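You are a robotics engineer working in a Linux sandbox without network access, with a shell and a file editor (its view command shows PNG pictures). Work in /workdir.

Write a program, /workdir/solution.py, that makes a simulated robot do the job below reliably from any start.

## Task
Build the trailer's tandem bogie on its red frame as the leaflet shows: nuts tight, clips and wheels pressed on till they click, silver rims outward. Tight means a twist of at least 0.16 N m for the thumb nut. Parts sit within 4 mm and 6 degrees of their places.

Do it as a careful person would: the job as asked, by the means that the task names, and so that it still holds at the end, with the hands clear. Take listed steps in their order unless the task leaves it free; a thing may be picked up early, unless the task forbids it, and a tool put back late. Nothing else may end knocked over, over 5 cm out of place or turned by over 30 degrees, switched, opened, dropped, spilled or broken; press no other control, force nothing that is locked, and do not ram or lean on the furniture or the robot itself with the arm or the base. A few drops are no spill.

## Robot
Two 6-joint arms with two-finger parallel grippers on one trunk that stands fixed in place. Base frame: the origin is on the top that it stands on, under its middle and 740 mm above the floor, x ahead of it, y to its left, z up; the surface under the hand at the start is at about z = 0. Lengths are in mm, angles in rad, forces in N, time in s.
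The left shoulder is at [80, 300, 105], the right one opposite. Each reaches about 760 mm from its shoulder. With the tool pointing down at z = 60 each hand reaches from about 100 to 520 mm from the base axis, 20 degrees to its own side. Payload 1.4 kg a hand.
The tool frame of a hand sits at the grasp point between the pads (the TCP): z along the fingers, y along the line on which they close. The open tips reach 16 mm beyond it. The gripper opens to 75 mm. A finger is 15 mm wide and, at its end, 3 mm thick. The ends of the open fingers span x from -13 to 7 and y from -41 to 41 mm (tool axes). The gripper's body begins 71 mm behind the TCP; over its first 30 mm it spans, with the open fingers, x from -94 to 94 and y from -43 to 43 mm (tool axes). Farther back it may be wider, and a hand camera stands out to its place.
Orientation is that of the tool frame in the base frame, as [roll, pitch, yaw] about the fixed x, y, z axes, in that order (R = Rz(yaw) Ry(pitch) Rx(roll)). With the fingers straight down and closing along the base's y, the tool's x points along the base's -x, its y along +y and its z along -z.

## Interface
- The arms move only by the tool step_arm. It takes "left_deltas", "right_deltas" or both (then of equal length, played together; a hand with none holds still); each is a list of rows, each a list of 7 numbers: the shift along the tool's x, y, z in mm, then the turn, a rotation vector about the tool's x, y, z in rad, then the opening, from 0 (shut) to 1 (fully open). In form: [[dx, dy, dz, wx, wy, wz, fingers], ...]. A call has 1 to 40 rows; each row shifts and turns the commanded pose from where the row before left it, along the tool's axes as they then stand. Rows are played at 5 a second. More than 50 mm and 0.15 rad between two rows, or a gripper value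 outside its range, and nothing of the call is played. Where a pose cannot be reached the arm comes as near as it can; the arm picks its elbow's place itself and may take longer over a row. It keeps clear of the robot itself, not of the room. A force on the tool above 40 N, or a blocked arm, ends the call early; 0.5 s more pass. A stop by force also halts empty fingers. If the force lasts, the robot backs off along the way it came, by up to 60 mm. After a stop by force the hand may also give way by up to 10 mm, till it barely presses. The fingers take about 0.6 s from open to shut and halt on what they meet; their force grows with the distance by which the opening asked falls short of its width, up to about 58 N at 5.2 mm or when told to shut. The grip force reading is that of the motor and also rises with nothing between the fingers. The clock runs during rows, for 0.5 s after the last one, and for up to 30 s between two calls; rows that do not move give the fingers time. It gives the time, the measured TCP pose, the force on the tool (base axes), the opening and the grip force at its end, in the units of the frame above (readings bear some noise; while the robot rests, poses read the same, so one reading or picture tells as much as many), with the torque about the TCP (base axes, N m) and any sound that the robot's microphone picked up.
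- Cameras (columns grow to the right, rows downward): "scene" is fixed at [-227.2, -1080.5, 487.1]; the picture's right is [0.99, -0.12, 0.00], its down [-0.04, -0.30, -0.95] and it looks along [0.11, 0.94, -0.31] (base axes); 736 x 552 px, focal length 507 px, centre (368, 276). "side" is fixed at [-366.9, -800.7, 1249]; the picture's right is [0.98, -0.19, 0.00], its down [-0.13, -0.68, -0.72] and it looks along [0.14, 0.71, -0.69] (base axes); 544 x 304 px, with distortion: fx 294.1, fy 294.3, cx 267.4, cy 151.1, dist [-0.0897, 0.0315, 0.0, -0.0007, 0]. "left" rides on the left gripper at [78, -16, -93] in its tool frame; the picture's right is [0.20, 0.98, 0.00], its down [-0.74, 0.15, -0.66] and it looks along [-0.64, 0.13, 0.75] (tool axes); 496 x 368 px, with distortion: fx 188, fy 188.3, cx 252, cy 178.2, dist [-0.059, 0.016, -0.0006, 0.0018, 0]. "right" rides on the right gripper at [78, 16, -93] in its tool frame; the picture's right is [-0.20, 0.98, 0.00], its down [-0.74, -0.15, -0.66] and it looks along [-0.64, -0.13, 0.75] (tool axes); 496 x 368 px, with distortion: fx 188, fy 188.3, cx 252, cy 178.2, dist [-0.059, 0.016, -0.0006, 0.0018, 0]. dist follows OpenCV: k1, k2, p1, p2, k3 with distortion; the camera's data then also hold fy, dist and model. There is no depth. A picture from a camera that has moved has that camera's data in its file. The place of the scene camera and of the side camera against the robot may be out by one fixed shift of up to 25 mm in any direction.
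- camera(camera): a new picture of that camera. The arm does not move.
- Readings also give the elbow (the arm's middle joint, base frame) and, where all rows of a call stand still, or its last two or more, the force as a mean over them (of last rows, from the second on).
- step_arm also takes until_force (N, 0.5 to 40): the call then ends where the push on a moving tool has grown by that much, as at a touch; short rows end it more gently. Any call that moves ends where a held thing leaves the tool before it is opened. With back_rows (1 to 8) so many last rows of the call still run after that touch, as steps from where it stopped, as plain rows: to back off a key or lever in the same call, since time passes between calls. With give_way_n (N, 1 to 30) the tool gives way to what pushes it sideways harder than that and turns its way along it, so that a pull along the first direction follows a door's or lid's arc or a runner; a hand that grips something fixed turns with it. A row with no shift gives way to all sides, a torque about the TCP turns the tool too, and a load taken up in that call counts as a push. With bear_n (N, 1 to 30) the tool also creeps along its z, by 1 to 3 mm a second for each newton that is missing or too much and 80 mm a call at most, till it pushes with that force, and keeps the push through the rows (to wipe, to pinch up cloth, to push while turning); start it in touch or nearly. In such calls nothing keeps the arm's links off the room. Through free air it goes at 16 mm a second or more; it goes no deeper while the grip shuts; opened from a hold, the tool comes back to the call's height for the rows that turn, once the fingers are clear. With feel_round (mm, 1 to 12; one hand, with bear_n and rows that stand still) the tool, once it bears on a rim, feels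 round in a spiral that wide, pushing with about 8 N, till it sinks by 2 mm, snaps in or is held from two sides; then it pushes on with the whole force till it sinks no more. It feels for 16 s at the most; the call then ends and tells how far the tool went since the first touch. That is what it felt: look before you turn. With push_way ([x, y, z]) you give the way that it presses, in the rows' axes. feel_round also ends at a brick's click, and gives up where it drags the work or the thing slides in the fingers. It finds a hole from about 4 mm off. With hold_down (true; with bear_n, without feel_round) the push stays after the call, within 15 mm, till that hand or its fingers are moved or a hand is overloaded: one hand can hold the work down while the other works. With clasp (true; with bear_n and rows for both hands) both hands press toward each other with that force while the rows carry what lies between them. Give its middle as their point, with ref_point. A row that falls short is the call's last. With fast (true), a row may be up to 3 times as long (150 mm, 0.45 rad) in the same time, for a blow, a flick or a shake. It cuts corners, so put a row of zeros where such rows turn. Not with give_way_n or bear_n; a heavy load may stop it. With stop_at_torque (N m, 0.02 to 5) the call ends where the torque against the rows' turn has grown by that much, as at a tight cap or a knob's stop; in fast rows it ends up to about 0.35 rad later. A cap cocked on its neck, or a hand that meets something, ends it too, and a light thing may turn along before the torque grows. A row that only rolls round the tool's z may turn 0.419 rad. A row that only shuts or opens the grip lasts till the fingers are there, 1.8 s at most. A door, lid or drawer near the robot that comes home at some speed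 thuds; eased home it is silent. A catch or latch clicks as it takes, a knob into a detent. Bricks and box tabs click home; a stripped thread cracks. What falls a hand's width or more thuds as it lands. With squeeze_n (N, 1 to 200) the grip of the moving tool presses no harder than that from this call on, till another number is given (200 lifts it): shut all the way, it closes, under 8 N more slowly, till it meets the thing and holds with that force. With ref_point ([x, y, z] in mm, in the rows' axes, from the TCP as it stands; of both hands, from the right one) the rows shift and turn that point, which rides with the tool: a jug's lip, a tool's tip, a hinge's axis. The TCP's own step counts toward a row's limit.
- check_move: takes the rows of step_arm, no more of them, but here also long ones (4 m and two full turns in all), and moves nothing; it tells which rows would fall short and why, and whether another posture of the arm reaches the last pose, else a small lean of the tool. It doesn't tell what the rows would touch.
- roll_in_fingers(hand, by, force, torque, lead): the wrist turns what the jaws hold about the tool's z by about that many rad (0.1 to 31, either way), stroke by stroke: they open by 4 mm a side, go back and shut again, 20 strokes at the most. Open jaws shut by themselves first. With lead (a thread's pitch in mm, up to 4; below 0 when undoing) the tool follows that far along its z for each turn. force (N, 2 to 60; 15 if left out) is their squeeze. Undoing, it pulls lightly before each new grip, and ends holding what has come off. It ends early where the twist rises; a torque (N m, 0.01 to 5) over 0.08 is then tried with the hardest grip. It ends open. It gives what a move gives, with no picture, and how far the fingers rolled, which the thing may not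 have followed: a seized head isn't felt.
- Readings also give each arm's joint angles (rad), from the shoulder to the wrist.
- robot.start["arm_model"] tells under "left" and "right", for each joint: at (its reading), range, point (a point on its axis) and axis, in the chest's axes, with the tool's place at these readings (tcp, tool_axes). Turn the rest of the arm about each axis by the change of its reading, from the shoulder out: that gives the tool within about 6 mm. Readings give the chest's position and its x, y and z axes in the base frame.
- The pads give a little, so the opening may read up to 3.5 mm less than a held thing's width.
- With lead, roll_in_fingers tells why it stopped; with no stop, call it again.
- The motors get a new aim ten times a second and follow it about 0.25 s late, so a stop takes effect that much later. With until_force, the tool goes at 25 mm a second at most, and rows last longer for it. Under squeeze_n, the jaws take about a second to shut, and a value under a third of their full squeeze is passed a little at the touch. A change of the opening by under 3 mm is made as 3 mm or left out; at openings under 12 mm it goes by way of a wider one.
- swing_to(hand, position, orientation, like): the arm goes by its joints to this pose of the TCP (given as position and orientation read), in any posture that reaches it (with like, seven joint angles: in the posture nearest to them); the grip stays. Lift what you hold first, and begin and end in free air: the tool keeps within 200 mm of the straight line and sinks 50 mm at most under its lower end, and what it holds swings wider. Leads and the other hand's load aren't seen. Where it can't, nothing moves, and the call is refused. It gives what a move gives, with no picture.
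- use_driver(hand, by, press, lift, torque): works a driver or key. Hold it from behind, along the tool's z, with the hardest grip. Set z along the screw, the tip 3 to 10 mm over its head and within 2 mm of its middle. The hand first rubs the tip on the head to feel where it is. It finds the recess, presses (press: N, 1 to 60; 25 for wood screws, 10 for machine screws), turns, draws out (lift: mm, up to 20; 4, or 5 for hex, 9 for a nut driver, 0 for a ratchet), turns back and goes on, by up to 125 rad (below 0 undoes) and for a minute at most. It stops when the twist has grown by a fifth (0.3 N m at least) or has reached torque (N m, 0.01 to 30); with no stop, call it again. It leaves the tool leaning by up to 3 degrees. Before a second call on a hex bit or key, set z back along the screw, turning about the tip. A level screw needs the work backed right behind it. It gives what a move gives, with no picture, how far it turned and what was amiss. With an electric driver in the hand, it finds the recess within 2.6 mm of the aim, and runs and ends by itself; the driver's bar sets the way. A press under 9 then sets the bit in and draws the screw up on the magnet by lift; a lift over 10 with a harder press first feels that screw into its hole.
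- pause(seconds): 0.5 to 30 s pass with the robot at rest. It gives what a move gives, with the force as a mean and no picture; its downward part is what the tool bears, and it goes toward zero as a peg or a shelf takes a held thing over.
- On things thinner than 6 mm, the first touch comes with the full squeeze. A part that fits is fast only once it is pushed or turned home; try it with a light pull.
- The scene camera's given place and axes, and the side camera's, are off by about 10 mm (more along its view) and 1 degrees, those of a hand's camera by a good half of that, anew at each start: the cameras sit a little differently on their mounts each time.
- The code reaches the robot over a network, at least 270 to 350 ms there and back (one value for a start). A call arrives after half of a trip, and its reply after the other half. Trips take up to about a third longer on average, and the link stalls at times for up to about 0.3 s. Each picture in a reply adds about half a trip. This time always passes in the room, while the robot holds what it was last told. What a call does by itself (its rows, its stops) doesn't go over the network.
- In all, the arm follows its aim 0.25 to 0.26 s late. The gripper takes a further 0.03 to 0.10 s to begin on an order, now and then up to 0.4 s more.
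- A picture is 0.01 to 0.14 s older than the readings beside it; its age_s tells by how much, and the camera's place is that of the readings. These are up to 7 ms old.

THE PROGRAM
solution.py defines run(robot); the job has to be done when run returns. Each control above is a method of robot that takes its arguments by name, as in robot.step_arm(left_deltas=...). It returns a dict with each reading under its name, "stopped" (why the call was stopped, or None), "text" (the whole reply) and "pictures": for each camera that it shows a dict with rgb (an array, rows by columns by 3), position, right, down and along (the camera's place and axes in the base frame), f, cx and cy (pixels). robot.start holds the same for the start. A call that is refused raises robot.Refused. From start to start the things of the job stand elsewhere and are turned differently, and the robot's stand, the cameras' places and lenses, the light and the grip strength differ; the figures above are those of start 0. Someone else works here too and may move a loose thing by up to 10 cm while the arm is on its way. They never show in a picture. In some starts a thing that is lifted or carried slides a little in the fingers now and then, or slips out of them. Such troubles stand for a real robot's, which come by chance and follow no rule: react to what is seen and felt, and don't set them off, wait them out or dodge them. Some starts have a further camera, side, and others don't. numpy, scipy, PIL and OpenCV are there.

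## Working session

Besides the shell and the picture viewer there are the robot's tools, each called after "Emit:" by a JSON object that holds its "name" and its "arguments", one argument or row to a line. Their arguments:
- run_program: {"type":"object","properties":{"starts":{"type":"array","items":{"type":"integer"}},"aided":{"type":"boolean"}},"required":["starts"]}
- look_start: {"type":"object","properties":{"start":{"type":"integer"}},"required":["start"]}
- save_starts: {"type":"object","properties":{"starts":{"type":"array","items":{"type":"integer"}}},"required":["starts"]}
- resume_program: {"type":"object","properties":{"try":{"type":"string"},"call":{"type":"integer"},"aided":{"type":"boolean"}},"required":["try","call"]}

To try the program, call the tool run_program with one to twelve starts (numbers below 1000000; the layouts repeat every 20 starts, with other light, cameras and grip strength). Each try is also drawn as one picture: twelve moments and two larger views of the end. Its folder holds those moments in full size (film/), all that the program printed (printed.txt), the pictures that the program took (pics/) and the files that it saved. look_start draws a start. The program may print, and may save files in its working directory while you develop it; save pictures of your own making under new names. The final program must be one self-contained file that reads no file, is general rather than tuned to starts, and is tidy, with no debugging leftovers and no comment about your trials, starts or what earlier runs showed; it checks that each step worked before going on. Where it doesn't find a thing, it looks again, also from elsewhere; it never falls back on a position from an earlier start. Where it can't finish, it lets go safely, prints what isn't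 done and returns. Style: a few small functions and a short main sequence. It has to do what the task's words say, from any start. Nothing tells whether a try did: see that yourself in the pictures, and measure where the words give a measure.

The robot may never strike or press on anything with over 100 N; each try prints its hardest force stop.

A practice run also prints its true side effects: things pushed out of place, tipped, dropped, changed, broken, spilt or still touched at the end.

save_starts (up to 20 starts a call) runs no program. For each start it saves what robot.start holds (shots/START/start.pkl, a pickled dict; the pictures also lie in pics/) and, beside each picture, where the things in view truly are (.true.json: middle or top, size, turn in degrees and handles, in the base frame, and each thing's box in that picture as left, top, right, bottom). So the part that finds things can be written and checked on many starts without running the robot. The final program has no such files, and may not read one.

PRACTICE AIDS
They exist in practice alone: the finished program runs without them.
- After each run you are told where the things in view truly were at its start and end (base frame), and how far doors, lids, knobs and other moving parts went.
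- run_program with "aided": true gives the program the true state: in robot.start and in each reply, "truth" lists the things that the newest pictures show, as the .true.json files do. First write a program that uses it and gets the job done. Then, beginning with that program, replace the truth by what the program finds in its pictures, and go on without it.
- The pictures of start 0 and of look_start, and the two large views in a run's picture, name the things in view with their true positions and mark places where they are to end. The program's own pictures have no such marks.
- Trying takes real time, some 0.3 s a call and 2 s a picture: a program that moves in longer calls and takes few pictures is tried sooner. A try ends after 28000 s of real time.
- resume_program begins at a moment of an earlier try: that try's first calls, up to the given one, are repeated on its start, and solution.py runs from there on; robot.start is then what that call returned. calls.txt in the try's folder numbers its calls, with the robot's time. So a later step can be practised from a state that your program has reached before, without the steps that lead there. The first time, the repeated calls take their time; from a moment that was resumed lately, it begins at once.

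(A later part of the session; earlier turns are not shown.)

```bash
cd /workdir; cat src/c_vision.py src/d_calibration.py src/e_finding.py
```

```text
# ---------------------------------------------------------------- pictures and shape fitting

def ramp(x, low, high):
    return np.clip((x - low) / (high - low), 0, 1)


def sample(image, uv, kind=cv2.INTER_CUBIC):
    return cv2.remap(image, uv.astype(np.float32), None, kind)


class View:
    """An undistorted picture of a hand camera, with how much each pixel looks like each paint."""
    SIZE = 544, 408

    def __init__(self, arm, picture, q, opening):
        self.arm, self.q, self.opening = arm, q, round(opening, 1)
        self.f, self.centre = picture["f"], np.array(self.SIZE) / 2
        K = [[self.f, 0, picture["cx"] - .5], [0, picture.get("fy", self.f), picture["cy"] - .5], [0, 0, 1]]
        plain = [[self.f, 0, self.centre[0]], [0, self.f, self.centre[1]], [0, 0, 1]]
        uv = cv2.initUndistortRectifyMap(np.array(K), np.array(picture.get("dist", np.zeros(5)), float), None,
                                         np.array(plain), self.SIZE, cv2.CV_32FC2)[0]
        self.rgb = sample(np.ascontiguousarray(picture["rgb"]), uv)
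        self.inside = ((uv > 2) & (uv < np.array(picture["rgb"].shape[1::-1]) - 3)).all(-1)
        self.inside[[0, -1]] = self.inside[:, [0, -1]] = False
        self.develop()

    def develop(self):
        """Takes over the arm's calibration."""
        self.pose = self.arm.tool(self.q) @ self.arm.mount
        bodies = [hull.points for hull in hand_shape(self.opening).hulls] + GRIPPER_BODY
        self.clear = self.inside & ~self.cover([apply(inv(self.arm.mount), body) for body in bodies], 2)
        self.maps = self.paint_maps()

    def cover(self, bodies, grow):
        """The pixels behind convex bodies that are given in the camera's frame."""
        mask = np.zeros(self.SIZE[::-1], np.uint8)
        for corners in bodies:
            cv2.fillConvexPoly(mask, cv2.convexHull(self.pixels(corners).round().astype(np.int32)), 1)
        return cv2.dilate(mask, np.ones((2 * grow + 1,) * 2)) > 0

    def paint_maps(self):
        """From -100 (unlike) to 100, judged against the table's wood; 0 where the picture doesn't tell."""
        log = np.log(cv2.GaussianBlur(self.rgb, (0, 0), .7).astype(np.float32) + 6)
        tones = np.stack([log[..., 1], log[..., 0] - log[..., 1], log[..., 1] - log[..., 2]])
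        wood = self.clear & (abs(tones[1] - .17) < .13) & (abs(tones[2] - .34) < .2)
        if wood.sum() > 5000:
            self.arm.wood.append(np.median(tones[:, wood], 1))
        usual = np.r_[self.arm.wood[-1][0], np.median(self.arm.wood, 0)[1:] - [.14, .25]].astype(np.float32)
        light, warm, yellow = tones - usual[:, None, None]
        tan, hue = (warm + yellow) / 2, warm / yellow.clip(.1)
        grey = ramp(tan, .14, .06)
        hole = ramp(cv2.morphologyEx(light, cv2.MORPH_BLACKHAT, np.ones((13, 13))), .4, .8) * ramp(light, -.2, -.6)
        dark = np.max([grey * ramp(light, -.15, -.45), ramp(light, -1, -1.4) * ramp(tan, .35, .2), hole], 0)
        maps = np.stack([ramp(warm, .45, .75) * ramp(hue, 1.8, 2.8),
                         dark,
                         grey,
                         grey * ramp(light, -.6, -.3),
                         ramp(yellow, .5, .8) * ramp(hue, .52, .42),
                         ramp(warm, .35, .5) * ramp(yellow, .45, .65) * ramp(hue, .42, .52),
                         ramp(abs(tan - .19), .075, .05) * ramp(light, -1.1, -.8)])
        return (maps * 200 - 100).astype(np.int8) * self.clear

    def pixels(self, points):
        """Where points given in the camera's frame show."""
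        return points[..., :2] * (self.f / np.maximum(points[..., 2:], 5)) + self.centre.astype(points.dtype)

    def cells(self, points):
        """The flat indices of those pixels; the picture's border for what is out of view."""
        u, v = np.moveaxis((self.pixels(points) + .5).astype(np.int32), -1, 0)
        return v.clip(0, self.SIZE[1] - 1) * self.SIZE[0] + u.clip(0, self.SIZE[0] - 1)


GRIPPER_BODY = [box((-75, -12), (-46, 46), (-150, -54))]


def sphere_points(n):
    z = 1 - (2 * np.arange(n) + 1) / n
    a = np.arange(n) * np.pi * (3 - 5 ** .5)
    return np.c_[np.sqrt(1 - z * z) * np.cos(a), np.sqrt(1 - z * z) * np.sin(a), z]


SIGHTS = sphere_points(400)
INNER, OUTER = 130, 70


@cache
def templates(shape):
    """For each line of sight: points that show the shape's paints, then points just around it."""
    points, paints = shape.skin()
    cell = shape.grain / 2
    size = int(2 * shape.radius / cell) + 12
    out = []
    for sight in SIGHTS:
        across = unit(np.cross(sight, [.6, .8, 0]))
        axes = np.array([across, np.cross(sight, across), sight])
        order = np.argsort(points @ sight)
        ij = (points[order] @ axes[:2].T / cell + size / 2).astype(int)
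        front = np.full((size, size), -1, np.float32)
        front[ij[:, 0], ij[:, 1]] = order
        body = cv2.morphologyEx((front >= 0).astype(np.uint8), cv2.MORPH_CLOSE, np.ones((2, 2))) | (front >= 0)
        front[paints[front.astype(int)] == ANY] = -1
        near = cv2.dilate(front, np.ones((7, 7)))
        inner, outer = front[front >= 0].astype(int), np.argwhere((near >= 0) & (body == 0))
        inner = inner[np.argsort(paints[inner], kind="stable")]
        weight = np.cumsum(np.bincount(paints[inner])[paints[inner]] ** -.45)
        inner = inner[np.searchsorted(weight, (np.arange(INNER) + .5) / INNER * weight[-1])]
        outer = outer[np.linspace(0, len(outer) - 1, OUTER).astype(int)]
        beside = near[outer[:, 0], outer[:, 1]].astype(int)
        around = np.c_[(outer + .5 - size / 2) * cell, points[beside] @ sight] @ axes
        out.append(np.c_[np.r_[points[inner], around], paints[np.r_[inner, beside]]])
    out = np.array(out, np.float32)
    return out[..., :3].copy(), out[..., 3].astype(np.int32) * np.prod(View.SIZE, dtype=np.int32)


def likeness(shape, poses, views):
    """For each pose, the sum over the views of how well the paints fit: 1 for a perfect one."""
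    points, layers = templates(shape)
    weights = np.r_[np.full(INNER, .005 / INNER), np.full(OUTER, -.005 / OUTER)].astype(np.float32)
    total = 0
    for view in views:
        M = (inv(view.pose) @ poses).astype(np.float32)
        sight = (place(inv(M)) @ SIGHTS.T).argmax(-1)
        total = total + view.maps.ravel()[layers[sight] + view.cells(apply(M, points[sight]))] @ weights
    return total


def nudge(T, x):
    """A pose shifted, and turned about its own origin, by six numbers in the outer frame's axes."""
    return shift(place(T)) @ twist(x) @ shift(-place(T)) @ T


def climb(shape, T, views, spread, rounds=7, count=120):
    """The pose near T with the best likeness, by a cloud of poses that draws together."""
    mean, root = np.zeros(6), np.diag(spread)
    for _ in range(rounds):
        x = mean + RNG.standard_normal((count, len(root))) @ root
        best = x[np.argsort(-likeness(shape, nudge(T, x), views))[:count // 8]]
        root = np.linalg.qr(np.r_[(best - best.mean(0)) * np.sqrt(.75 / len(best)), root * .5], "r")
        mean = best.mean(0)
    return nudge(T, mean)


def outline(shape, T, view, screens):
    """The shape's visible edge points: place in the camera's frame, pixel, outward normal, weight."""
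    M = inv(view.pose) @ T
    eye, e = place(inv(M)), shape.edges
    sight = unit(eye - e[:, :3])
    first, second = (e[:, 6:9] * sight).sum(1), (e[:, 9:12] * sight).sum(1)
    rim = first * second < 0
    crease = ((e[:, 6:9] * e[:, 9:12]).sum(1) < .7) & (np.minimum(first, second) > .1)
    keep = (rim | crease) & view.clear.ravel()[view.cells(apply(M, e[:, :3]))]
    for other, pose in [(shape, T), *screens]:
        A = inv(pose)
        keep[keep] = ~other.hides(place(A @ view.pose), apply(A @ T, e[keep, :3]), .15 if pose is T else -.5)
    e = e[keep]
    points = apply(M, e[:, :3])
    uv = view.pixels(points)
    along, out = (view.pixels(points + d @ M[:3, :3].T * .01) - uv for d in (e[:, 3:6], e[:, 6:9] + e[:, 9:12]))
    normal = unit(along[:, ::-1] * [-1, 1])
    normal *= np.where((normal * out).sum(1) < 0, -1, 1)[:, None]
    return points, uv, normal, np.minimum(length(along) * 100, 3), e[:, 12].astype(int), rim[keep]


def edge_offsets(view, uv, normal, paint, rim, reach):
    """How far along its normal the likeliest edge in the picture lies from each point, and how clear it is."""
    s = np.arange(-reach - 1.5, reach + 1.6, .5)
    at = uv[:, None] + s[:, None] * normal[:, None]
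    side = (normal[:, ::-1] * [-.7, .7])[:, None]
    image = view.rgb.astype(np.float32)
    colour = sample(image, at) + sample(image, at + side) + sample(image, at - side)
    slope = length(colour[:, 3:] - colour[:, :-3]) / 4.5
    s = (s[4:-1] + s[1:-4]) / 2
    before, here, after = slope[:, :-2], slope[:, 1:-1], slope[:, 2:]
    merit = np.sqrt(here) * (here > before) * (here >= after) * np.exp(-(s / reach) ** 2)
    u, v = np.moveaxis((at + .5).astype(int), -1, 0)
    fits = view.maps[paint.clip(0, ANY - 1)[:, None], v.clip(0, view.SIZE[1] - 1), u.clip(0, view.SIZE[0] - 1)]
    within, beyond = fits[:, :-5] / 200 + .5, fits[:, 5:] / 200 + .5
    merit *= np.where((paint == ANY)[:, None], 1, (.3 + within) * np.where(rim[:, None], 1.4 - beyond, 1))
    pick = np.arange(len(uv)), merit.argmax(1)
    a, b, c = before[pick], here[pick], after[pick]
    return s[pick[1]] + .25 * (a - c) / np.minimum(a - 2 * b + c, -1e-6), ramp(b, 2, 10) * (merit[pick] > 0)


def edge_terms(shape, T, view, reach, screens=()):
    """The normal equations for a nudge of T towards the picture's edges; edge length found, and expected."""
    points, uv, normal, weight, paint, rim = outline(shape, T, view, screens)
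    if len(uv) < 6:
        return np.zeros((6, 6)), np.zeros(6), 0, 0
    offset, clearness = edge_offsets(view, uv, normal, paint, rim, reach)
    pull = np.c_[normal, -(normal * points[:, :2]).sum(1) / points[:, 2]] * view.f / points[:, 2:] @ view.pose[:3, :3].T
    J = np.c_[pull, np.cross(apply(view.pose, points) - place(T), pull)]
    w = weight * clearness / (1 + (4 * offset / reach) ** 2) ** 2
    return J.T @ (J * w[:, None]), J.T @ (w * offset), weight @ (clearness * np.exp(-(offset / 1.2) ** 2)), weight.sum()


def refine(sightings, T, doubt, expected=None, reaches=(5, 4, 3, 2, 2), screens=()):
    """Fits a pose to the edges in (shape, view) pairs, loosely held at the expected pose by its six doubts.

    Returns the pose, the share of the edges that was found, and what the pictures alone tell of the pose."""
    expected = T if expected is None else expected
    for reach in reaches:
        H, g, found, total = map(sum, zip(*[edge_terms(shape, T, view, reach, screens) for shape, view in sightings]))
        back = np.r_[place(expected) - place(T), untwist(expected @ inv(T))[3:]]
        hold = 1 / (np.square(doubt) + back ** 2 / 4)
        T = nudge(T, np.linalg.solve(H + np.diag(hold), g + hold * back))
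    return T, found / max(total, 10), H
# ---------------------------------------------------------------- calibration

class Mechanism:
    """Where an arm and its camera truly are, for the joint angles that its readings mean."""

    def __init__(self, side):
        self.side, self.sign = side, 1 if side == "left" else -1
        self.shoulder = shift([60, 300 * self.sign, 105])
        self.mount = shift([78, -16 * self.sign, -93]) @ turn(Z, (90 - 11.7 * self.sign) * DEG) @ turn(X, -41.08 * DEG)
        self.pan, self.wood = None, [np.array([4.8, .14, .25])]
        self.adjust(np.zeros(12))

    def adjust(self, errors):
        """Takes the errors of the six joints' zeros and of the shoulder's pose."""
        self.errors, self.base = errors, self.shoulder @ twist(errors[6:])

    def tool(self, q):
        return self.base @ forward(q + self.errors[:6])

    def joints(self, T):
        return inverse(inv(self.base) @ T) - self.errors[:6]

    def read_joints(self, reply):
        """The joint angles of a reply, less the play of the first joint and the sag of the wrist."""
        T = shift(reply[self.side + "_position"])
        T[:3, :3] = Rotation.from_euler("xyz", reply[self.side + "_orientation"]).as_matrix()
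        q = inverse(inv(self.shoulder) @ T)
        self.pan = q[0] if self.pan is None else np.clip(self.pan, q[0] - .11 * DEG, q[0] + .11 * DEG)
        pitch = q[1:4].sum()
        return np.r_[self.pan, q[1:] + np.array([0, 0, .65 * np.sin(pitch), .3 * np.sin(q[4]) * np.cos(pitch), 0]) * DEG]


def doubts(shifts, degrees):
    return np.r_[np.broadcast_to(shifts, 3), np.broadcast_to(degrees, 3) * DEG]


def measure_fingers(arm, views):
    """The tool's pose as the camera sees it by the fingers, and what the pictures tell of it."""
    for view in views:
        view.pose, view.clear = np.eye(4), view.inside
        view.maps = view.paint_maps()
    sightings = [(hand_shape(view.opening), view) for view in views]
    starts = shift(box(*[np.arange(-10, 11, 5)] * 2, (-8, 0, 8))) @ inv(arm.mount)
    fits = [refine(sightings[:3], T, doubts(20, .1), reaches=(8, 8, 5, 3)) for T in starts]
    T, _, H = refine(sightings, max(fits, key=lambda fit: fit[1])[0], doubts(20, 1), reaches=(4, 3, 2, 2, 2))
    return T, H


def difference(A, B):
    """The nudge that takes the pose B to A."""
    return np.concatenate([place(A) - place(B), untwist(A @ inv(B))[..., 3:]], -1)


def whitener(H, floor):
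    """Scales a pose's error by how well a fit with these normal equations, or at best the floor, knows it."""
    spread = np.linalg.inv(H + np.eye(6) * 1e-6) * 1.5 + np.diag(np.square(floor))
    return np.linalg.inv(np.linalg.cholesky(spread))


def solve_arms(arms, fingers, fits, frame):
    """Adjusts the arms and their cameras until the fits of the frame agree; returns the frame's pose."""
    nominal = [Mechanism(arm.side).mount for arm in arms]
    limits = np.tile(np.r_[np.full(6, 2.5 * DEG), doubts(6, .8), doubts(6, .6)], len(arms))
    groups = [[(view.q, inv(view.pose) @ T, T, whitener(H, doubts(.3, .1)), view.pose)
               for view, T, H in fits if view.arm is arm] for arm in arms]

    def residuals(x):
        pose = nudge(frame, [x[0], x[1], 0, 0, 0, x[2]])
        out = [x[3:] / limits]
        for arm, own, mount, (tips, H), group in zip(arms, x[3:].reshape(-1, 18), nominal, fingers, groups):
            arm.adjust(own[:12])
            arm.mount = mount @ twist(own[12:])
            out.append(whitener(H * .05, doubts(.1, .05)) @ difference(inv(arm.mount), tips))
            if group:
                q, _, T, W, camera = map(np.array, zip(*group))
                miss = (W @ difference(camera @ inv(arm.tool(q) @ arm.mount) @ pose, T)[..., None])[..., 0]
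                out.append((miss / (1 + (miss ** 2).sum(1, keepdims=True) / 15) ** .35).ravel())
        return np.concatenate(out)

    start = np.concatenate([np.zeros(3)] + [np.r_[a.errors, untwist(inv(m) @ a.mount)] for a, m in zip(arms, nominal)])
    x = least_squares(residuals, start, x_scale=np.r_[5, 5, .02, limits], max_nfev=25).x
    solve_arms.res = residuals(x)
    return nudge(frame, [x[0], x[1], 0, 0, 0, x[2]])


def lying(x, y, yaw, z=0):
    return shift(np.stack(np.broadcast_arrays(x, y, z), -1)) @ turn(Z, yaw)


def find_frame(views):
    """The frame's rough pose on the table."""
    x, y, yaw = box(np.arange(130, 540, 15), np.arange(-240, 200, 15), np.arange(0, 180, 12) * DEG).T
    poses = lying(x, y, yaw)
    best = np.argsort(-likeness(FRAME, poses, views[::2]))[:3]
    found = np.array([climb(FRAME, T, views, doubts((10, 10, 0), (0, 0, 6)), 4, 64) for T in poses[best]])
    return found[likeness(FRAME, found, views).argmax()]


def calibrate(arms, views):
    """Calibrates both arms from their views of their own fingers and of the frame; returns the frame's pose."""
    fingers = [measure_fingers(arm, [view for view in views if view.arm is arm]) for arm in arms]
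    for arm, (tips, _) in zip(arms, fingers):
        arm.mount = inv(tips)
    for view in views:
        view.develop()
    frame = find_frame(views)
    for spread in (doubts(20, 4), doubts(6, 1), None):
        fits = []
        for view in views:
            T = frame if spread is None else climb(FRAME, frame, [view], spread, 9)
            T, share, H = refine([(FRAME, view)], T, doubts(10, 3), reaches=(5, 4, 3, 2, 2))
            view.info = share, likeness(FRAME, T[None], [view])[0]
            if share > .4 and likeness(FRAME, T[None], [view])[0] > .15:
                fits.append((view, T, H))
        frame = solve_arms(arms, fingers, fits, frame)
        calibrate.fits = fits
        for view in views:
            view.develop()
    return frame
# ---------------------------------------------------------------- finding the parts

class Part:
    def __init__(self, kind, pose, quality=1):
        self.kind, self.pose, self.quality = kind, pose, quality
        self.seat = None


def bottom(shape, T):
    return apply(T, shape.corners)[..., 2].min(-1)


def upright(kind, T):
    """For a round part that doesn't lie flat, the same pose with its y axis as steep as it gets."""
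    return T @ turn(Z, np.arctan2(-T[2, 0], T[2, 1])) if kind.round and abs(T[2, 2]) < .9 else T


def levelled(kind, T):
    """The nearest pose in which the part stands square on the table."""
    T = upright(kind, T)
    k = abs(T[2, :3]).argmax()
    axis = np.cross(T[:3, k] * np.sign(T[2, k]), Z)
    T = nudge(T, np.r_[0, 0, 0, unit(axis) * np.arcsin(length(axis))])
    return shift(-bottom(kind.shape, T) * Z) @ T


def views_of(point, views, screens, most):
    """The nearest views that show a point."""
    seeing = [view for view in views if view.clear.ravel()[view.cells(apply(inv(view.pose), [point]))[0]]
              and not any(shape.hides(place(inv(T) @ view.pose), apply(inv(T), [point]))[0] for shape, T in screens)]
    far = np.array([length(place(view.pose) - point) for view in seeing])
    return [seeing[k] for k in np.argsort(far)[:most] if far[k] < 2 * far.min()]


def fit_pose(kind, T, views, screens, leaning):
    """Fits a loose part's pose from near T, square on its support or free to lean."""
    level = levelled(kind, T)
    T = upright(kind, T) if leaning else shift(place(T) - place(level)) @ level
    doubt = doubts((9, 9, 2), (6, 6, 20) if leaning else (.01, .01, 20))
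    T, share, _ = refine([(kind.shape, view) for view in views], T, doubt, level, (4, 3, 2, 2), screens)
    colour = max(likeness(kind.shape, T[None], views)[0] / len(views), 0)
    T = upright(kind, T)
    usual = (.94 if leaning else 1) * (1 if kind.round or T[2, 2] > .7 else .92)
    return Part(kind, T, share ** .6 * colour ** .4 * usual * ramp(bottom(kind.shape, T), -12, -4))


def surest(parts):
    return max(parts, key=lambda part: part.quality)


def best_guess(kind, rests, point, spread, views):
    """The pose near a point, resting in one of the given ways, in which the paints fit best; and how well."""
    count = 150 if kind.shape.radius < 20 else 600
    poses = np.array([levelled(kind, rest) for rest in rests])[RNG.integers(len(rests), size=count)]
    x, y = (point[:2] + RNG.uniform(-spread, spread, (count, 2))).T
    poses = lying(x, y, RNG.uniform(0, 2 * np.pi, count), RNG.choice([0, 0, 8], count)) @ poses
    T = poses[likeness(kind.shape, poses, views[:4]).argmax()]
    step = np.clip(spread / 3, 2, 8)
    T = climb(kind.shape, T, views, doubts((step, step, 3), (0, 0, 10)), 7, 64)
    return T, likeness(kind.shape, T[None], views)[0] / len(views)


def examine(kind, point, views, screens=()):
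    """The best fit of a part that lies in any pose very near a point."""
    found = [fit_pose(kind, best_guess(kind, [rest], point, kind.shape.radius / 5, views)[0], views, screens, False)
             for rest in kind.rests]
    for part in found[:]:
        T = climb(kind.shape, part.pose, views, doubts(2 + kind.shape.radius / 25, (16, 16, 5)), 9, 96)
        found.append(fit_pose(kind, T, views, screens, True))
    return surest(found)


SEARCHED = np.stack(np.meshgrid(np.arange(50., 700, 4), np.arange(-560., 640, 4), [0], indexing="ij"), -1)[:, :, 0]


def hot_spots(kind, views, most):
    """Where on the table the views agree on a patch of the part's paint."""
    points = (SEARCHED + (place(levelled(kind, kind.rests[0])) + 3 * Z)).astype(np.float32)
    total, weight = 0, 1e-6
    for view in views:
        seen = apply(inv(view.pose).astype(np.float32), points)
        cells = view.cells(seen)
        w = view.clear.ravel()[cells] / (seen ** 2).sum(-1)
        total, weight = total + w * (view.maps[kind.paint].ravel()[cells] + 100.) / 200, weight + w
    blur = np.ptp(kind.shape.corners, axis=0).min() / 12 + .5
    evidence = cv2.GaussianBlur(total / weight, (0, 0), blur) - cv2.GaussianBlur(total / weight, (0, 0), 4 * blur)
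    reach = int(kind.shape.radius / 8) * 2 + 3
    peaks = (evidence == cv2.dilate(evidence, np.ones((reach, reach)))) & (evidence > .04)
    return points[peaks][np.argsort(-evidence[peaks])][:most].astype(float)


def find_parts(kind, views, others, most):
    """The parts of a kind that the views show, the surest first; others are the (shape, pose) of known things."""
    screens = [(shape, T) for shape, T in others if shape.radius > 40]
    rough = []
    for point in hot_spots(kind, views, 30):
        seeing = views_of(point, views, screens, 6)
        for _ in range(2 if len(seeing) > 1 else 0):
            rough.append(Part(kind, *best_guess(kind, kind.rests, point, kind.shape.radius * .55, seeing)))
    found = []
    for part in distinct(rough, others, .2)[:most + 4]:
        seeing = views_of(place(part.pose), views, screens, 8)
        found += [examine(kind, place(part.pose), seeing, screens)] if seeing else []
    return distinct(found, others, .35)[:most]


def distinct(parts, others, least):
    """Those parts of some quality that lie low and neither in a known thing nor in a surer part."""
    kept = []
    for part in sorted(parts, key=lambda part: -part.quality):
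        shape, taken = part.kind.shape, others + [(other.kind.shape, other.pose) for other in kept]
        if part.quality > least and bottom(shape, part.pose) < 30 and not any(overlap(shape, part.pose, *o) for o in taken):
            kept.append(part)
    return kept


def overlap(shape, T, other, pose):
    """Whether a good part of one body lies within another."""
    if length(place(T) - place(pose)) < min(shape.radius, other.radius) / 2:
        return True
    points = apply(inv(pose) @ T, shape.skin(400)[0])
    return ((other.planes[..., :3] @ points.T + other.planes[..., 3:]).max(1).min(0) < 1.5).mean() > .2
```

```bash
cd /workdir; cat dev/lab.py dev/det.py; cat solution.py; cat dev/hx.py
```

```text
import sys,time,pickle,glob; sys.path.insert(0,'/workdir/dev')
from sol import *
import sol
np.set_printoptions(precision=2, suppress=True, linewidth=200)
def sheet(ims, cols, f='/workdir/dev/v.png'):
    h = max(i.shape[0] for i in ims); w = max(i.shape[1] for i in ims); o = np.zeros((h * ((len(ims) + cols - 1) // cols), w * cols, 3), np.uint8)
    for k, i in enumerate(ims): o[k // cols * h:k // cols * h + i.shape[0], k % cols * w:k % cols * w + i.shape[1]] = i if i.ndim==3 else i[...,None]
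    cv2.imwrite(f, o)
def draw(v, items=(), sc=1, roi=None, screens=(), img=None, gam=1):
    im = v.rgb[:, :, ::-1] if img is None else img
    if gam!=1: im=(255*(im/255)**gam).astype(np.uint8)
    im = cv2.resize(im, None, fx=sc, fy=sc, interpolation=cv2.INTER_CUBIC); U=[]
    for m, T in items:
        uv = outline(m, T, v, screens)[1]; U.append(v.pixels(place(inv(v.pose)@T)))
        for p in uv: cv2.circle(im, tuple(int(round(x)) for x in (p + .5) * sc - .5), 1 if sc>7 else 0, (0, 255, 0), -1)
    if roi is not None:
        c = U[0] if len(roi) == 2 else roi[2:]
        im = cv2.getRectSubPix(im, (int(roi[0] * sc), int(roi[1] * sc)), tuple(float(int(x * sc)) for x in c))
    return im[::-1, ::-1].copy()
def oldlog(path):
    L=pickle.load(open(path,'rb')); arms={s:Mechanism(s) for s in('left','right')}
    V=[View(arms[e[1]],e[3],arms[e[1]].read_joints(e[4]),e[4][e[1]+'_opening']) for e in L if e[0]=='pic']
    for v,e in zip(V,[e for e in L if e[0]=='pic']): v.tag=e[2]
    return arms,V,L[-1][1]
STARTS=[0,2,5,6,8,11,14,15,18]
def survey(s):
    import os
    arms,V,truth=oldlog(f'/workdir/runs/007_start{s}/log.pkl'); A=list(arms.values()); f=f'/workdir/dev/cal{s}.pkl'
    if not os.path.exists(f):
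        F=calibrate(A,V); pickle.dump(([(a.errors,a.mount) for a in A],F),open(f,'wb'))
    cal,F=pickle.load(open(f,'rb'))
    for a,(e,m) in zip(A,cal): a.adjust(e); a.mount=m
    for v in V: v.develop()
    return A,V,F,truth
def painted(v):
    col=np.array([[0,0,255],[0,0,0],[255,128,0],[255,255,255],[0,255,255],[0,128,255]],float); im=np.full(v.rgb.shape,(60,110,60),float)
    for k in (2,0,1,3,4,5):
        w=((v.maps[k]+100.)/200*v.clear)[...,None]; im=im*(1-w)+w*col[k]
    return im.astype(np.uint8)
def align(F,truth):
    tr=[x for x in truth if 'frame' in x['name']][0]; c=[F@turn(Z,k*np.pi)@inv(lying(*tr['centre'][:2],tr['yaw']*DEG)) for k in(0,1)]
    return max(c,key=lambda T:T[0,0])
TN={'leaf spring':'leaf spring','washer':'clamp washer','thumb nut':'thumb nut','axle':'axle','clip':'axle clip','wheel':'trailer wheel'}
def tilt(T): return round(np.degrees(np.arccos(np.clip(T[2,2],-1,1))))
from lab import *
for s in STARTS[int(sys.argv[1])::2]:
    A,V,F,truth=survey(s); M=align(F,truth); others=[(FRAME,F)]; print('start',s)
    for k in (WHEEL,AXLE,SPRING,CLIP,NUT,WASHER):
        t=time.time(); P=find_parts(k,V,others,len(k.seats)+1); tr=[x for x in truth if x['name']==TN[k.name]]; C=apply(M,[x['centre'] for x in tr]); out=[]
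        for p in P:
            j=length(C-place(p.pose)).argmin(); d=place(p.pose)-C[j]; tl=tilt(p.pose); tl=min(tl,180-tl) if k.round else tl
            out.append(f"{p.quality:.2f}"[1:]+(f" {length(d[:2]):.0f},{d[2]:.0f}"+(f" t{tl}/{tr[j]['tilt']}" if abs(tl-(90 if k in(WHEEL,AXLE) else tr[j]['tilt']))>3 else '') if length(d)<25 else f"X{place(p.pose).round().astype(int)}"))
        print(f'  {k.name[:6]:6s} {time.time()-t:.0f}s',len(tr),' | '.join(out)); others+=[(k.shape,p.pose) for p in P[:len(k.seats)]]
import sys; sys.path.insert(0,'/workdir/dev')
from sol import *
import pickle
def run(robot):
    out=[]
    for side in ('left','right'):
        m=Mechanism(side); r=robot.start; rng=np.random.default_rng(1)
        def rd(r):
            T = shift(r[side + "_position"]); T[:3, :3] = Rotation.from_euler("xyz", r[side + "_orientation"]).as_matrix(); return inverse(inv(m.shoulder) @ T)
        c=rd(r)
        def go(q):
            nonlocal c
            n=int(abs(q-c).max()/.08)+1; P=forward(np.linspace(c,q,n+1)); rows=np.c_[untwist(inv(P[:-1])@P[1:]),np.ones(n)].tolist()
            r=robot.step_arm(**{side+'_deltas':rows}); c=q; out.append((side,q,rd(r),r[side+'_force'],r[side+'_wrist_torque']))
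        for q0 in ([-25*m.sign,5,90,75,5,20],[-15*m.sign,35,50,70,-10,-30]):
            q0=np.array(q0)*DEG; go(q0)
            for a in list(np.cumsum([.3]*8+[-.3]*14+[.3]*12)): go(q0+a*DEG*np.array([1,1,-1,1,1,1]))
    pickle.dump(out,open('log.pkl','wb'))
import sys; sys.path.insert(0,'/workdir/dev')
from geo import *
X0=pickle.load(open('/workdir/dev/X0.pkl','rb'))
FRP=dict(pl=8,x=34,rw=4.9,rl=115,rh=25.8,sw=10,sb=34,st=20,sh=40,sr=3,top=69.2,cw=8,ch=46.2,cy=105.5,cr=5.9,crh=23.5)
FRAME=Model(frame(FRP))
FT0=pose(Rz(-89),(296,-6,0))
class Bot:
    def __init__(s,robot): s.r=robot; s.last=robot.start; s.truth={}; s.L=Hand(s,'left'); s.R=Hand(s,'right'); s.note(robot.start)
    def note(s,r):
        s.seen=r.get('truth',[])
    def tell(s,*names):
        for t in s.seen:
            if any(n in t['name'] for n in names): print('   T',t['name'],t['centre'],t['yaw'],t['tilt'],{k:v for k,v in t.items() if k not in('name','centre','yaw','tilt','size','box','foot_top_z')})
class Hand:
    def __init__(s,b,side): s.b,s.side,s.x=b,side,X0[side]; s.g=min(1,s.get('opening')/75); s.g=0 if s.get('gripper_force')>5 else s.g
    def get(s,k): return s.b.last[s.side+'_'+k]
    def read(s): return pose(rpy(s.get('orientation')),s.get('position'))
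    def q(s): T=s.read(); return ik(s.side,T[:3,3],T[:3,:3])
    def T(s): return tool_true(s.side,s.b.last,s.x)
    def qof(s,T):
        B=pose(p=BASE[s.side]); A=B@inv(twist(s.x[12:18]))@inv(B)@T; q=ik(s.side,A[:3,3],A[:3,:3])
        return None if q is None else q-s.x[:6]
    def marg(s,T):
        q=s.qof(T); return -9 if q is None else min((q-LO).min(),(HI-q).min())
    def P(s,q): p,R=fk(s.side,q); return pose(R,p)
    def rows(s,Ps,g,mm=45,rad=.14):
        A=s.read(); rows=[]
        for B in Ps:
            w=logR(A[:3,:3].T@B[:3,:3]); d=B[:3,3]-A[:3,3]; n=int(max(1,np.ceil(np.linalg.norm(d)/mm),np.ceil(np.linalg.norm(w)/rad))); R=A[:3,:3]
            for k in range(n): rows.append([float(v) for v in [*(R.T@d/n),*(w/n),g]]); R=R@rv(w/n)
            A=B
        return rows
    def send(s,rows,tag='',**kw):
        for k in range(0,len(rows),40):
            s.b.last=s.b.r.step_arm(**{s.side+'_deltas':rows[k:k+40]},**kw)
            if s.b.last['stopped']: break
        s.log(tag,rows,kw); return s.b.last
    def log(s,tag='',rows=None,kw=None):
        r=s.b.last; LOG.append(('move',s.side,rows,kw,{k:v for k,v in r.items() if k not in('pictures','truth')}))
        ex=[l for l in r['text'].split('\n') if l.strip() and not l.startswith(('left_','right_','t:','chest')) and 'joints allow' not in l]
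        ex=[l for l in ex if l]
        if tag or ex or r['stopped']: print(tag,s.side[0],'t',r['t'],'p',s.T()[:3,3],'F',s.get('force'),'M',s.get('wrist_torque'),'o',s.get('opening'),s.get('gripper_force'),'|',r['stopped'],ex)
    def line(s,T,g=None,mm=45,tag='',**kw):
        s.g=s.g if g is None else g
        return s.send(s.rows([s.P(s.qof(T))],s.g,mm),tag,**kw)
    def jgo(s,q1,g=None):
        s.g=s.g if g is None else g; q0=s.q(); n=int(np.ceil(np.abs(q1-q0).max()/.09))+1
        return s.send(s.rows([s.P(q0+(q1-q0)*t) for t in np.linspace(0,1,n+1)[1:]],s.g))
    def err(s,T): A=s.T(); return A[:3,3]-T[:3,3],np.degrees(logR(A[:3,:3]@T[:3,:3].T))
    def settle(s,T,tol=.5,n=6):
        for k in range(n):
            e,w=s.err(T)
            if np.abs(e).max()<tol and np.abs(w).max()<tol: break
            s.line(T)
        print('  settle',k,*s.err(T))
    def goto(s,T,g=None,tol=1.,n=3):
        assert s.marg(T)>.03,(s.side,T,s.qof(T))
        s.jgo(s.qof(T),g); s.settle(T,tol,n)
    def creep(s,T,step=4,tag='',**kw):
        A=s.T(); n=int(np.ceil(np.linalg.norm(T[:3,3]-A[:3,3])/step)); 
        d=T[:3,3]-A[:3,3]; u=np.eye(3)[np.abs(d).argmax()]*np.sign(d[np.abs(d).argmax()]) if 'axis' not in kw else kw.pop('axis'); L=d@u
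        for k in range(1,n+1):
            B=pose(p=-u*L*(1-k/n))@T; r=s.line(B,**kw)
            if tag: print('   ',tag,*s.err(B),s.get('force'))
            if r['stopped']: return True
    def grip(s,g,tag='grip',**kw): s.g=g; return s.send([[0,0,0,0,0,0,g]],tag,**kw)
    def look(s,tag=''):
        r=s.b.r.camera(camera=s.side); s.b.note(r); pic=r['pictures'][s.side]
        LOG.append(('pic',s.side,tag,pic,{k:v for k,v in s.b.last.items() if k not in('pictures','text','truth')}))
        return View(pic,cam_true(s.side,s.b.last,s.x))
def down(p,yaw,tilt=0): return pose(Rz(yaw)@DOWN@Ry(tilt),p)
def up(T,h): return pose(p=(0,0,h))@T
def fitframe(v,T=FT0):
    G=[[[v],T]]; bundle(frame,dict(FRP),[],G,[6,4,2,2],redscore,False); return G[0][1]
SPP=dict(w=7,n=4,h=12,l0=27.5,l1=37,l2=48,l3=64,b0=24,b1=27.5,fy=52.4,fw=7,fi=5.75,fo=8.25,fc=20,ft=7.2,fh=22.4,r=3.6)
def washer(p): return [(drum(p['R'],(0,p['h'])),'steel'),(drum(p['r'],(p['h']-.1,p['h']+.05),n=16),'hole')]
def clip(p): return [(box((-7,7),(-12,12),(0,15)),'orange')]
AXP=dict(d0=47,d1=60,b=5,R=16,r=3,e=85)
def wheel(p): return [(drum([p['R']-3,p['R'],p['R'],p['R']-3],(-13,-10,10,13))[:,[2,0,1]],'dark')]
MOD={'spring':(spring,SPP),'washer':(washer,dict(R=9,h=8,r=3.5)),'nut':(washer,dict(R=12.5,h=11,r=3)),'clip':(clip,{}),'axle':(axle,AXP),'wheel':(wheel,dict(R=43))}
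FINP=pickle.load(open('/workdir/dev/fin.pkl','rb'))
def locate(H,v,kind,T,rng=12):
    make,p=MOD[kind]; m=Model(make(p)); v.cover=[(Model(fingers({**FINP,'arg':H.get('opening')})),H.T())]
    i,rim,uv,n,L=visible(m,T,v); best=[]
    for dx in np.arange(-rng,rng+.1,1):
        for dy in np.arange(-rng,rng+.1,1):
            u=v.project(apply(pose(p=(dx,dy,0))@T,m.P[i]))[:,None]
            g=np.linalg.norm(sample(v.rgb,u+n[:,None])-sample(v.rgb,u-n[:,None]),axis=2)[:,0]
            best.append(((np.sqrt(g)*L).sum(),dx,dy))
    _,dx,dy=max(best); print('  locate',kind,dx,dy); return pose(p=(dx,dy,0))@T
def truthof(b,name,near):
    c=[t for t in b.seen if name in t['name']]
    return min(c,key=lambda t:np.linalg.norm(np.array(t['centre'])-near)) if c else None
def pick(H,kind,p,pyaw,yaw,tilt,z,g,hover=45,**kw):
    G=down((p[0],p[1],z),yaw,tilt)
    H.goto(up(G,hover),g); v=H.look('pre '+kind); T=locate(H,v,kind,pose(Rz(pyaw),p)); G[:2,3]=T[:2,3]
    H.creep(G,12); H.settle(G,.7,4); H.look('at '+kind); H.grip(0,**kw); H.line(up(G,hover+20),tag='lift'); return G
def inhand(H,name,S,dz):
    H.look('hover '+name); A=H.T(); t=truthof(H.b,name,A[:3,3]); d=np.array(t['centre'])-A[:3,3]; print('  inhand',name,d,t['yaw'],t['tilt']); return pose(p=(-d[0],-d[1],0))@S
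def pad(p,yaw,tilt,zp=12): return down(p,yaw,tilt)@pose(p=(-1,0,-zp))
def pick(H,kind,p,pyaw,yaw,tilt,z,g,hover=45,**kw):
    G=pad((p[0],p[1],z),yaw,tilt)
    H.goto(up(G,hover),g); v=H.look('pre '+kind); T=locate(H,v,kind,pose(Rz(pyaw),p)); G=pad((*T[:2,3],z),yaw,tilt)
    H.creep(G,12); H.settle(G,.7,4); H.look('at '+kind); H.grip(0,**kw); H.line(up(G,hover+20),tag='lift'); return G
def inhand(H,name,S,aim):
    H.look('hover '+name); A=H.T(); t=truthof(H.b,name,A[:3,3]); d=np.array(t['centre'])-A[:3,3]; print('  inhand',name,d,t['yaw'],t['tilt']); return pose(S[:3,:3],np.array(aim)-d)
def arc(H,S,a0,a1,dz=0,step=7.5,tilt=0,**kw):
    n=int(np.ceil(abs(a1-a0)/step))
    Ps=[H.P(H.qof(down(S+[0,0,dz*t],a0+(a1-a0)*t,tilt))) for t in np.linspace(0,1,n+1)[1:]]
    return H.send(H.rows(Ps,H.g),**kw)
def yawof(H): R=H.T()[:3,:3]; return np.degrees(np.arctan2(-R[0,1],R[1,1]))
```

```bash
cd /workdir; cat > dev/t.py <<'E'
from lab import *
import matplotlib; matplotlib.use('Agg'); import matplotlib.pyplot as plt
fig,ax=plt.subplots(3,6,figsize=(18,9))
for i,s in enumerate((0,5,11)):
    L=pickle.load(open(f'/workdir/runs/027_start{s}/log.pkl','rb'))
    C=np.array([l[1] for l in L]).reshape(4,35,6); R=np.array([l[2] for l in L]).reshape(4,35,6)
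    for j in range(6):
        for g in range(4): ax[i,j].plot(np.degrees(R[g,:,j]-C[g,:,j]),'.-')
        ax[i,j].grid(); ax[i,j].set_title(f's{s} J{j+1} read-cmd')
plt.tight_layout(); plt.savefig('/workdir/dev/v.png',dpi=70)
E
cd dev; python t.py
```

```text
Traceback (most recent call last):
  File "/workdir/dev/t.py", line 2, in <module>
    import matplotlib; matplotlib.use('Agg'); import matplotlib.pyplot as plt
    ^^^^^^^^^^^^^^^^^
ModuleNotFoundError: No module named 'matplotlib'
```

View /workdir/dev/v.png

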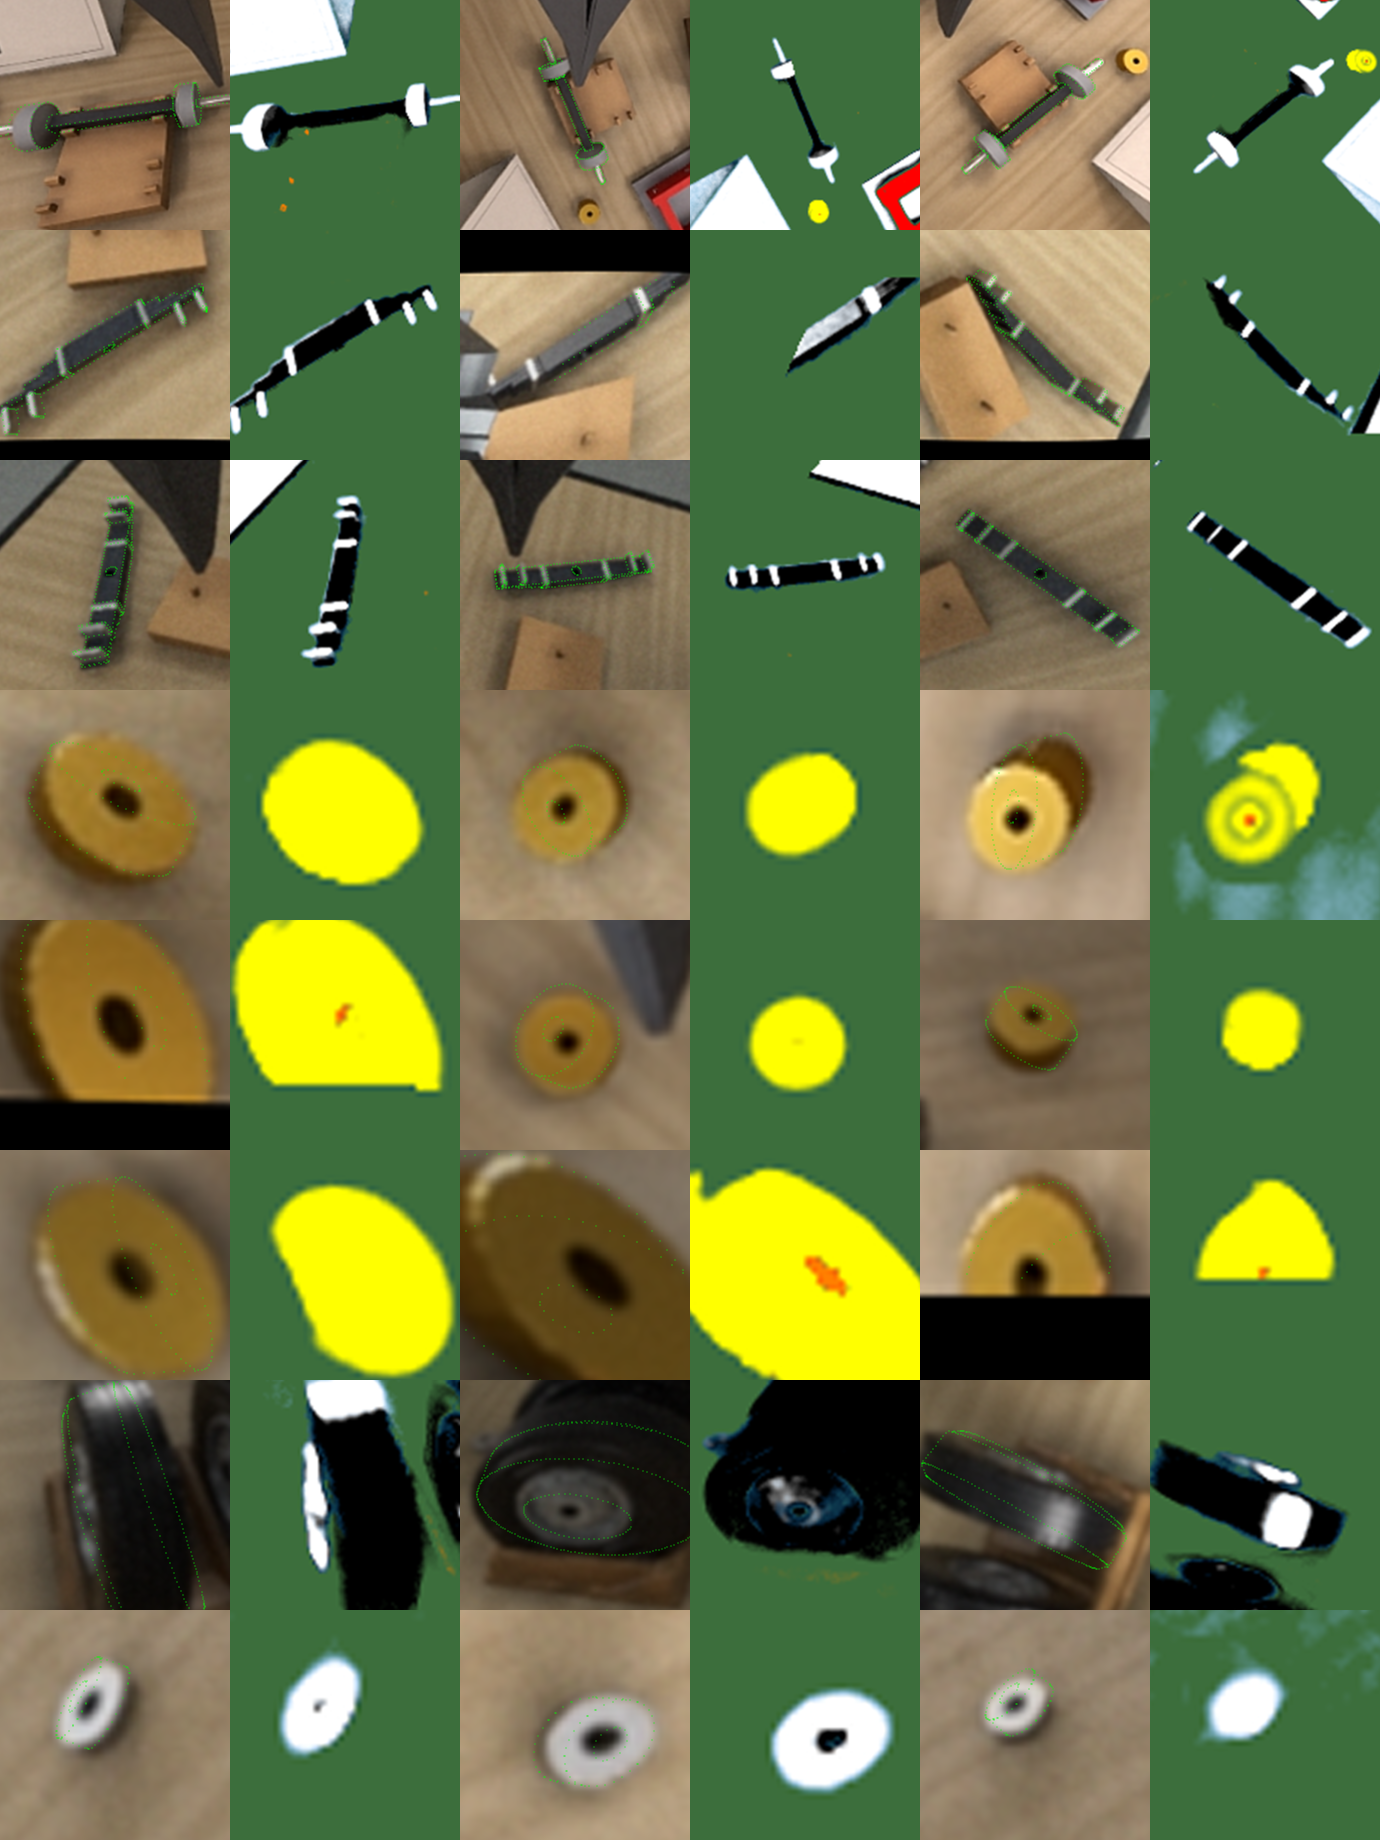

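```bash
cd /workdir; cat > dev/t.py <<'E'
from lab import *
for i,s in enumerate((0,5,11)):
    L=pickle.load(open(f'/workdir/runs/027_start{s}/log.pkl','rb'))
    C=np.array([l[1] for l in L]).reshape(4,35,6); R=np.array([l[2] for l in L]).reshape(4,35,6)
    E=np.degrees(R-C)
    for g in range(4):
        print(s,g,'up',E[g,6:9].mean(0),'down',E[g,20:23].mean(0),'up',E[g,32:].mean(0))
    if i==0:
        for j in range(6): print(j,E[0,:,j])
        print(np.array([l[3] for l in L])[:35].T)
E
cd dev; python t.py
```

```text
0 0 up [-0.32 -0.53  0.65 -0.48 -0.61 -0.48] down [ 0.52  0.74 -0.53  0.4   0.65  0.59] up [-0.16 -0.69  1.03 -0.58 -0.45 -0.33]
0 1 up [-0.2  -0.74  0.68 -0.54 -0.35 -0.32] down [ 0.36  0.71 -0.06  0.1   0.52  0.42] up [-0.15 -1.05  1.14 -0.64 -0.36 -0.18]
0 2 up [-0.2  -0.45  0.62 -0.45 -0.55 -0.35] down [ 0.27  0.73 -0.52  0.5   0.5   0.41] up [-0.17 -0.61  0.78 -0.58 -0.32 -0.23]
0 3 up [-0.27 -0.62  0.39 -0.54 -0.47 -0.19] down [ 0.26  0.86 -0.24  0.43  0.37  0.36] up [-0.13 -0.79  0.81 -0.62 -0.29 -0.04]
0 [ 0.32  0.24 -0.07 -0.18 -0.44 -0.16 -0.35 -0.31 -0.31 -0.04  0.07  0.21  0.17  0.34  0.41  0.27  0.56  0.28  0.08  0.34  0.63  0.47  0.45  0.15  0.11 -0.07 -0.17  0.04 -0.01 -0.18 -0.02 -0.1  -0.13
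 -0.13 -0.23]
1 [ 0.84  0.55  0.27  0.03 -0.31 -0.47 -0.78 -0.46 -0.35 -0.08  0.21  0.5   0.35  0.77  0.6   0.59  0.81  0.82  0.79  0.58  0.86  0.77  0.59  0.29 -0.11 -0.18 -0.45 -0.6  -0.79 -0.52 -0.61 -0.97 -0.73
 -0.6  -0.74]
2 [-0.87 -0.64 -0.33 -0.08  0.31  0.48  0.84  0.6   0.52  0.23 -0.09 -0.37 -0.26 -0.56 -0.35 -0.42 -0.7  -0.75 -0.71 -0.45 -0.73 -0.45 -0.41 -0.09  0.38  0.4   0.65  0.71  0.98  0.75  0.94  1.25  1.08
  1.03  0.98]
3 [ 0.48  0.28 -0.05 -0.08 -0.44 -0.39 -0.72 -0.47 -0.27  0.05  0.11  0.36  0.14  0.5   0.17  0.19  0.5   0.51  0.46  0.29  0.59  0.31  0.28 -0.04 -0.42 -0.18 -0.46 -0.47 -0.73 -0.43 -0.52 -0.76 -0.59
 -0.65 -0.51]
4 [-0.53 -0.07 -0.39 -0.29 -0.63 -0.37 -0.64 -0.61 -0.59 -0.29 -0.03  0.16  0.34  0.33  0.58  0.33  0.65  0.42  0.15  0.49  0.79  0.49  0.68  0.38  0.24 -0.04 -0.38 -0.26 -0.27 -0.32 -0.16 -0.43 -0.47
 -0.44 -0.45]
5 [-0.58 -0.32 -0.45 -0.33 -0.53 -0.4  -0.47 -0.62 -0.36 -0.09  0.06  0.32  0.47  0.42  0.57  0.18  0.47  0.5   0.12  0.47  0.76  0.41  0.59  0.29  0.13 -0.13 -0.34 -0.31 -0.18 -0.47 -0.08 -0.16 -0.26
 -0.47 -0.27]
[[ 3.3  2.2  0.  -1.7 -2.2 -4.9 -1.6 -4.  -2.6 -2.7  2.2  0.7  3.9  1.2  2.2  3.3  2.6  3.3  2.3  3.3  1.9  2.7  4.6  3.2  0.4 -2.7 -1.9 -2.8 -1.6  1.  -3.6 -2.4 -4.9 -1.  -2.7]
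 [-0.7 -1.3 -0.4 -0.5  0.4  0.4  0.7  0.   1.4  0.4 -0.4  0.2 -1.3  0.3 -0.8  0.1  0.1 -1.1 -0.8 -0.3 -0.6 -0.6 -1.5 -0.5 -0.3  0.3 -0.7  0.8  1.  -0.6  0.6  0.4  1.2  0.8  0.7]
 [ 2.2  1.2 -0.5 -1.5 -2.  -3.3 -1.4 -3.2 -1.6 -2.1  0.4  0.4  2.7  0.4  1.1  1.4  1.5  1.7  1.8  1.3  1.8  1.2  2.9  2.  -0.2 -2.8 -1.3 -2.8 -1.5  1.3 -2.4 -2.1 -3.5 -1.6 -2.9]]
5 0 up [-0.3  -0.52  0.69 -0.42 -0.62 -0.33] down [ 0.18  0.63 -0.65  0.57  0.46  0.34] up [-0.35 -0.58  0.66 -0.36 -0.73 -0.6 ]
5 1 up [-0.31 -0.95  0.95 -0.67 -0.57 -0.36] down [ 0.3   0.88 -0.18  0.41  0.5   0.36] up [-0.32 -0.54  0.31 -0.23 -0.44 -0.41]
5 2 up [-0.35 -0.82  1.09 -0.77 -0.67 -0.47] down [ 0.36  0.81 -0.65  0.64  0.63  0.52] up [-0.21 -0.63  0.87 -0.6  -0.49 -0.44]
5 3 up [-0.28 -0.62  0.36 -0.16 -0.42 -0.31] down [ 0.07  0.92 -0.29  0.34  0.29  0.18] up [-0.27 -0.76  0.57 -0.55 -0.49 -0.32]
11 0 up [-0.25 -0.77  1.04 -0.76 -0.65 -0.53] down [ 0.29  0.7  -0.52  0.59  0.46  0.33] up [-0.29 -0.72  0.85 -0.67 -0.61 -0.57]
11 1 up [-0.2  -0.98  1.01 -0.67 -0.46 -0.24] down [0.22 0.76 0.07 0.22 0.29 0.3 ] up [-0.15 -0.61  0.49 -0.39 -0.4  -0.26]
11 2 up [-0.17 -0.56  0.72 -0.53 -0.22 -0.2 ] down [ 0.3   0.85 -0.62  0.48  0.5   0.4 ] up [-0.3  -0.6   0.77 -0.59 -0.46 -0.41]
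11 3 up [-0.24 -0.9   0.77 -0.63 -0.3  -0.36] down [ 0.27  1.09 -0.42  0.25  0.43  0.37] up [-0.16 -0.59  0.23 -0.17 -0.22 -0.36]
```

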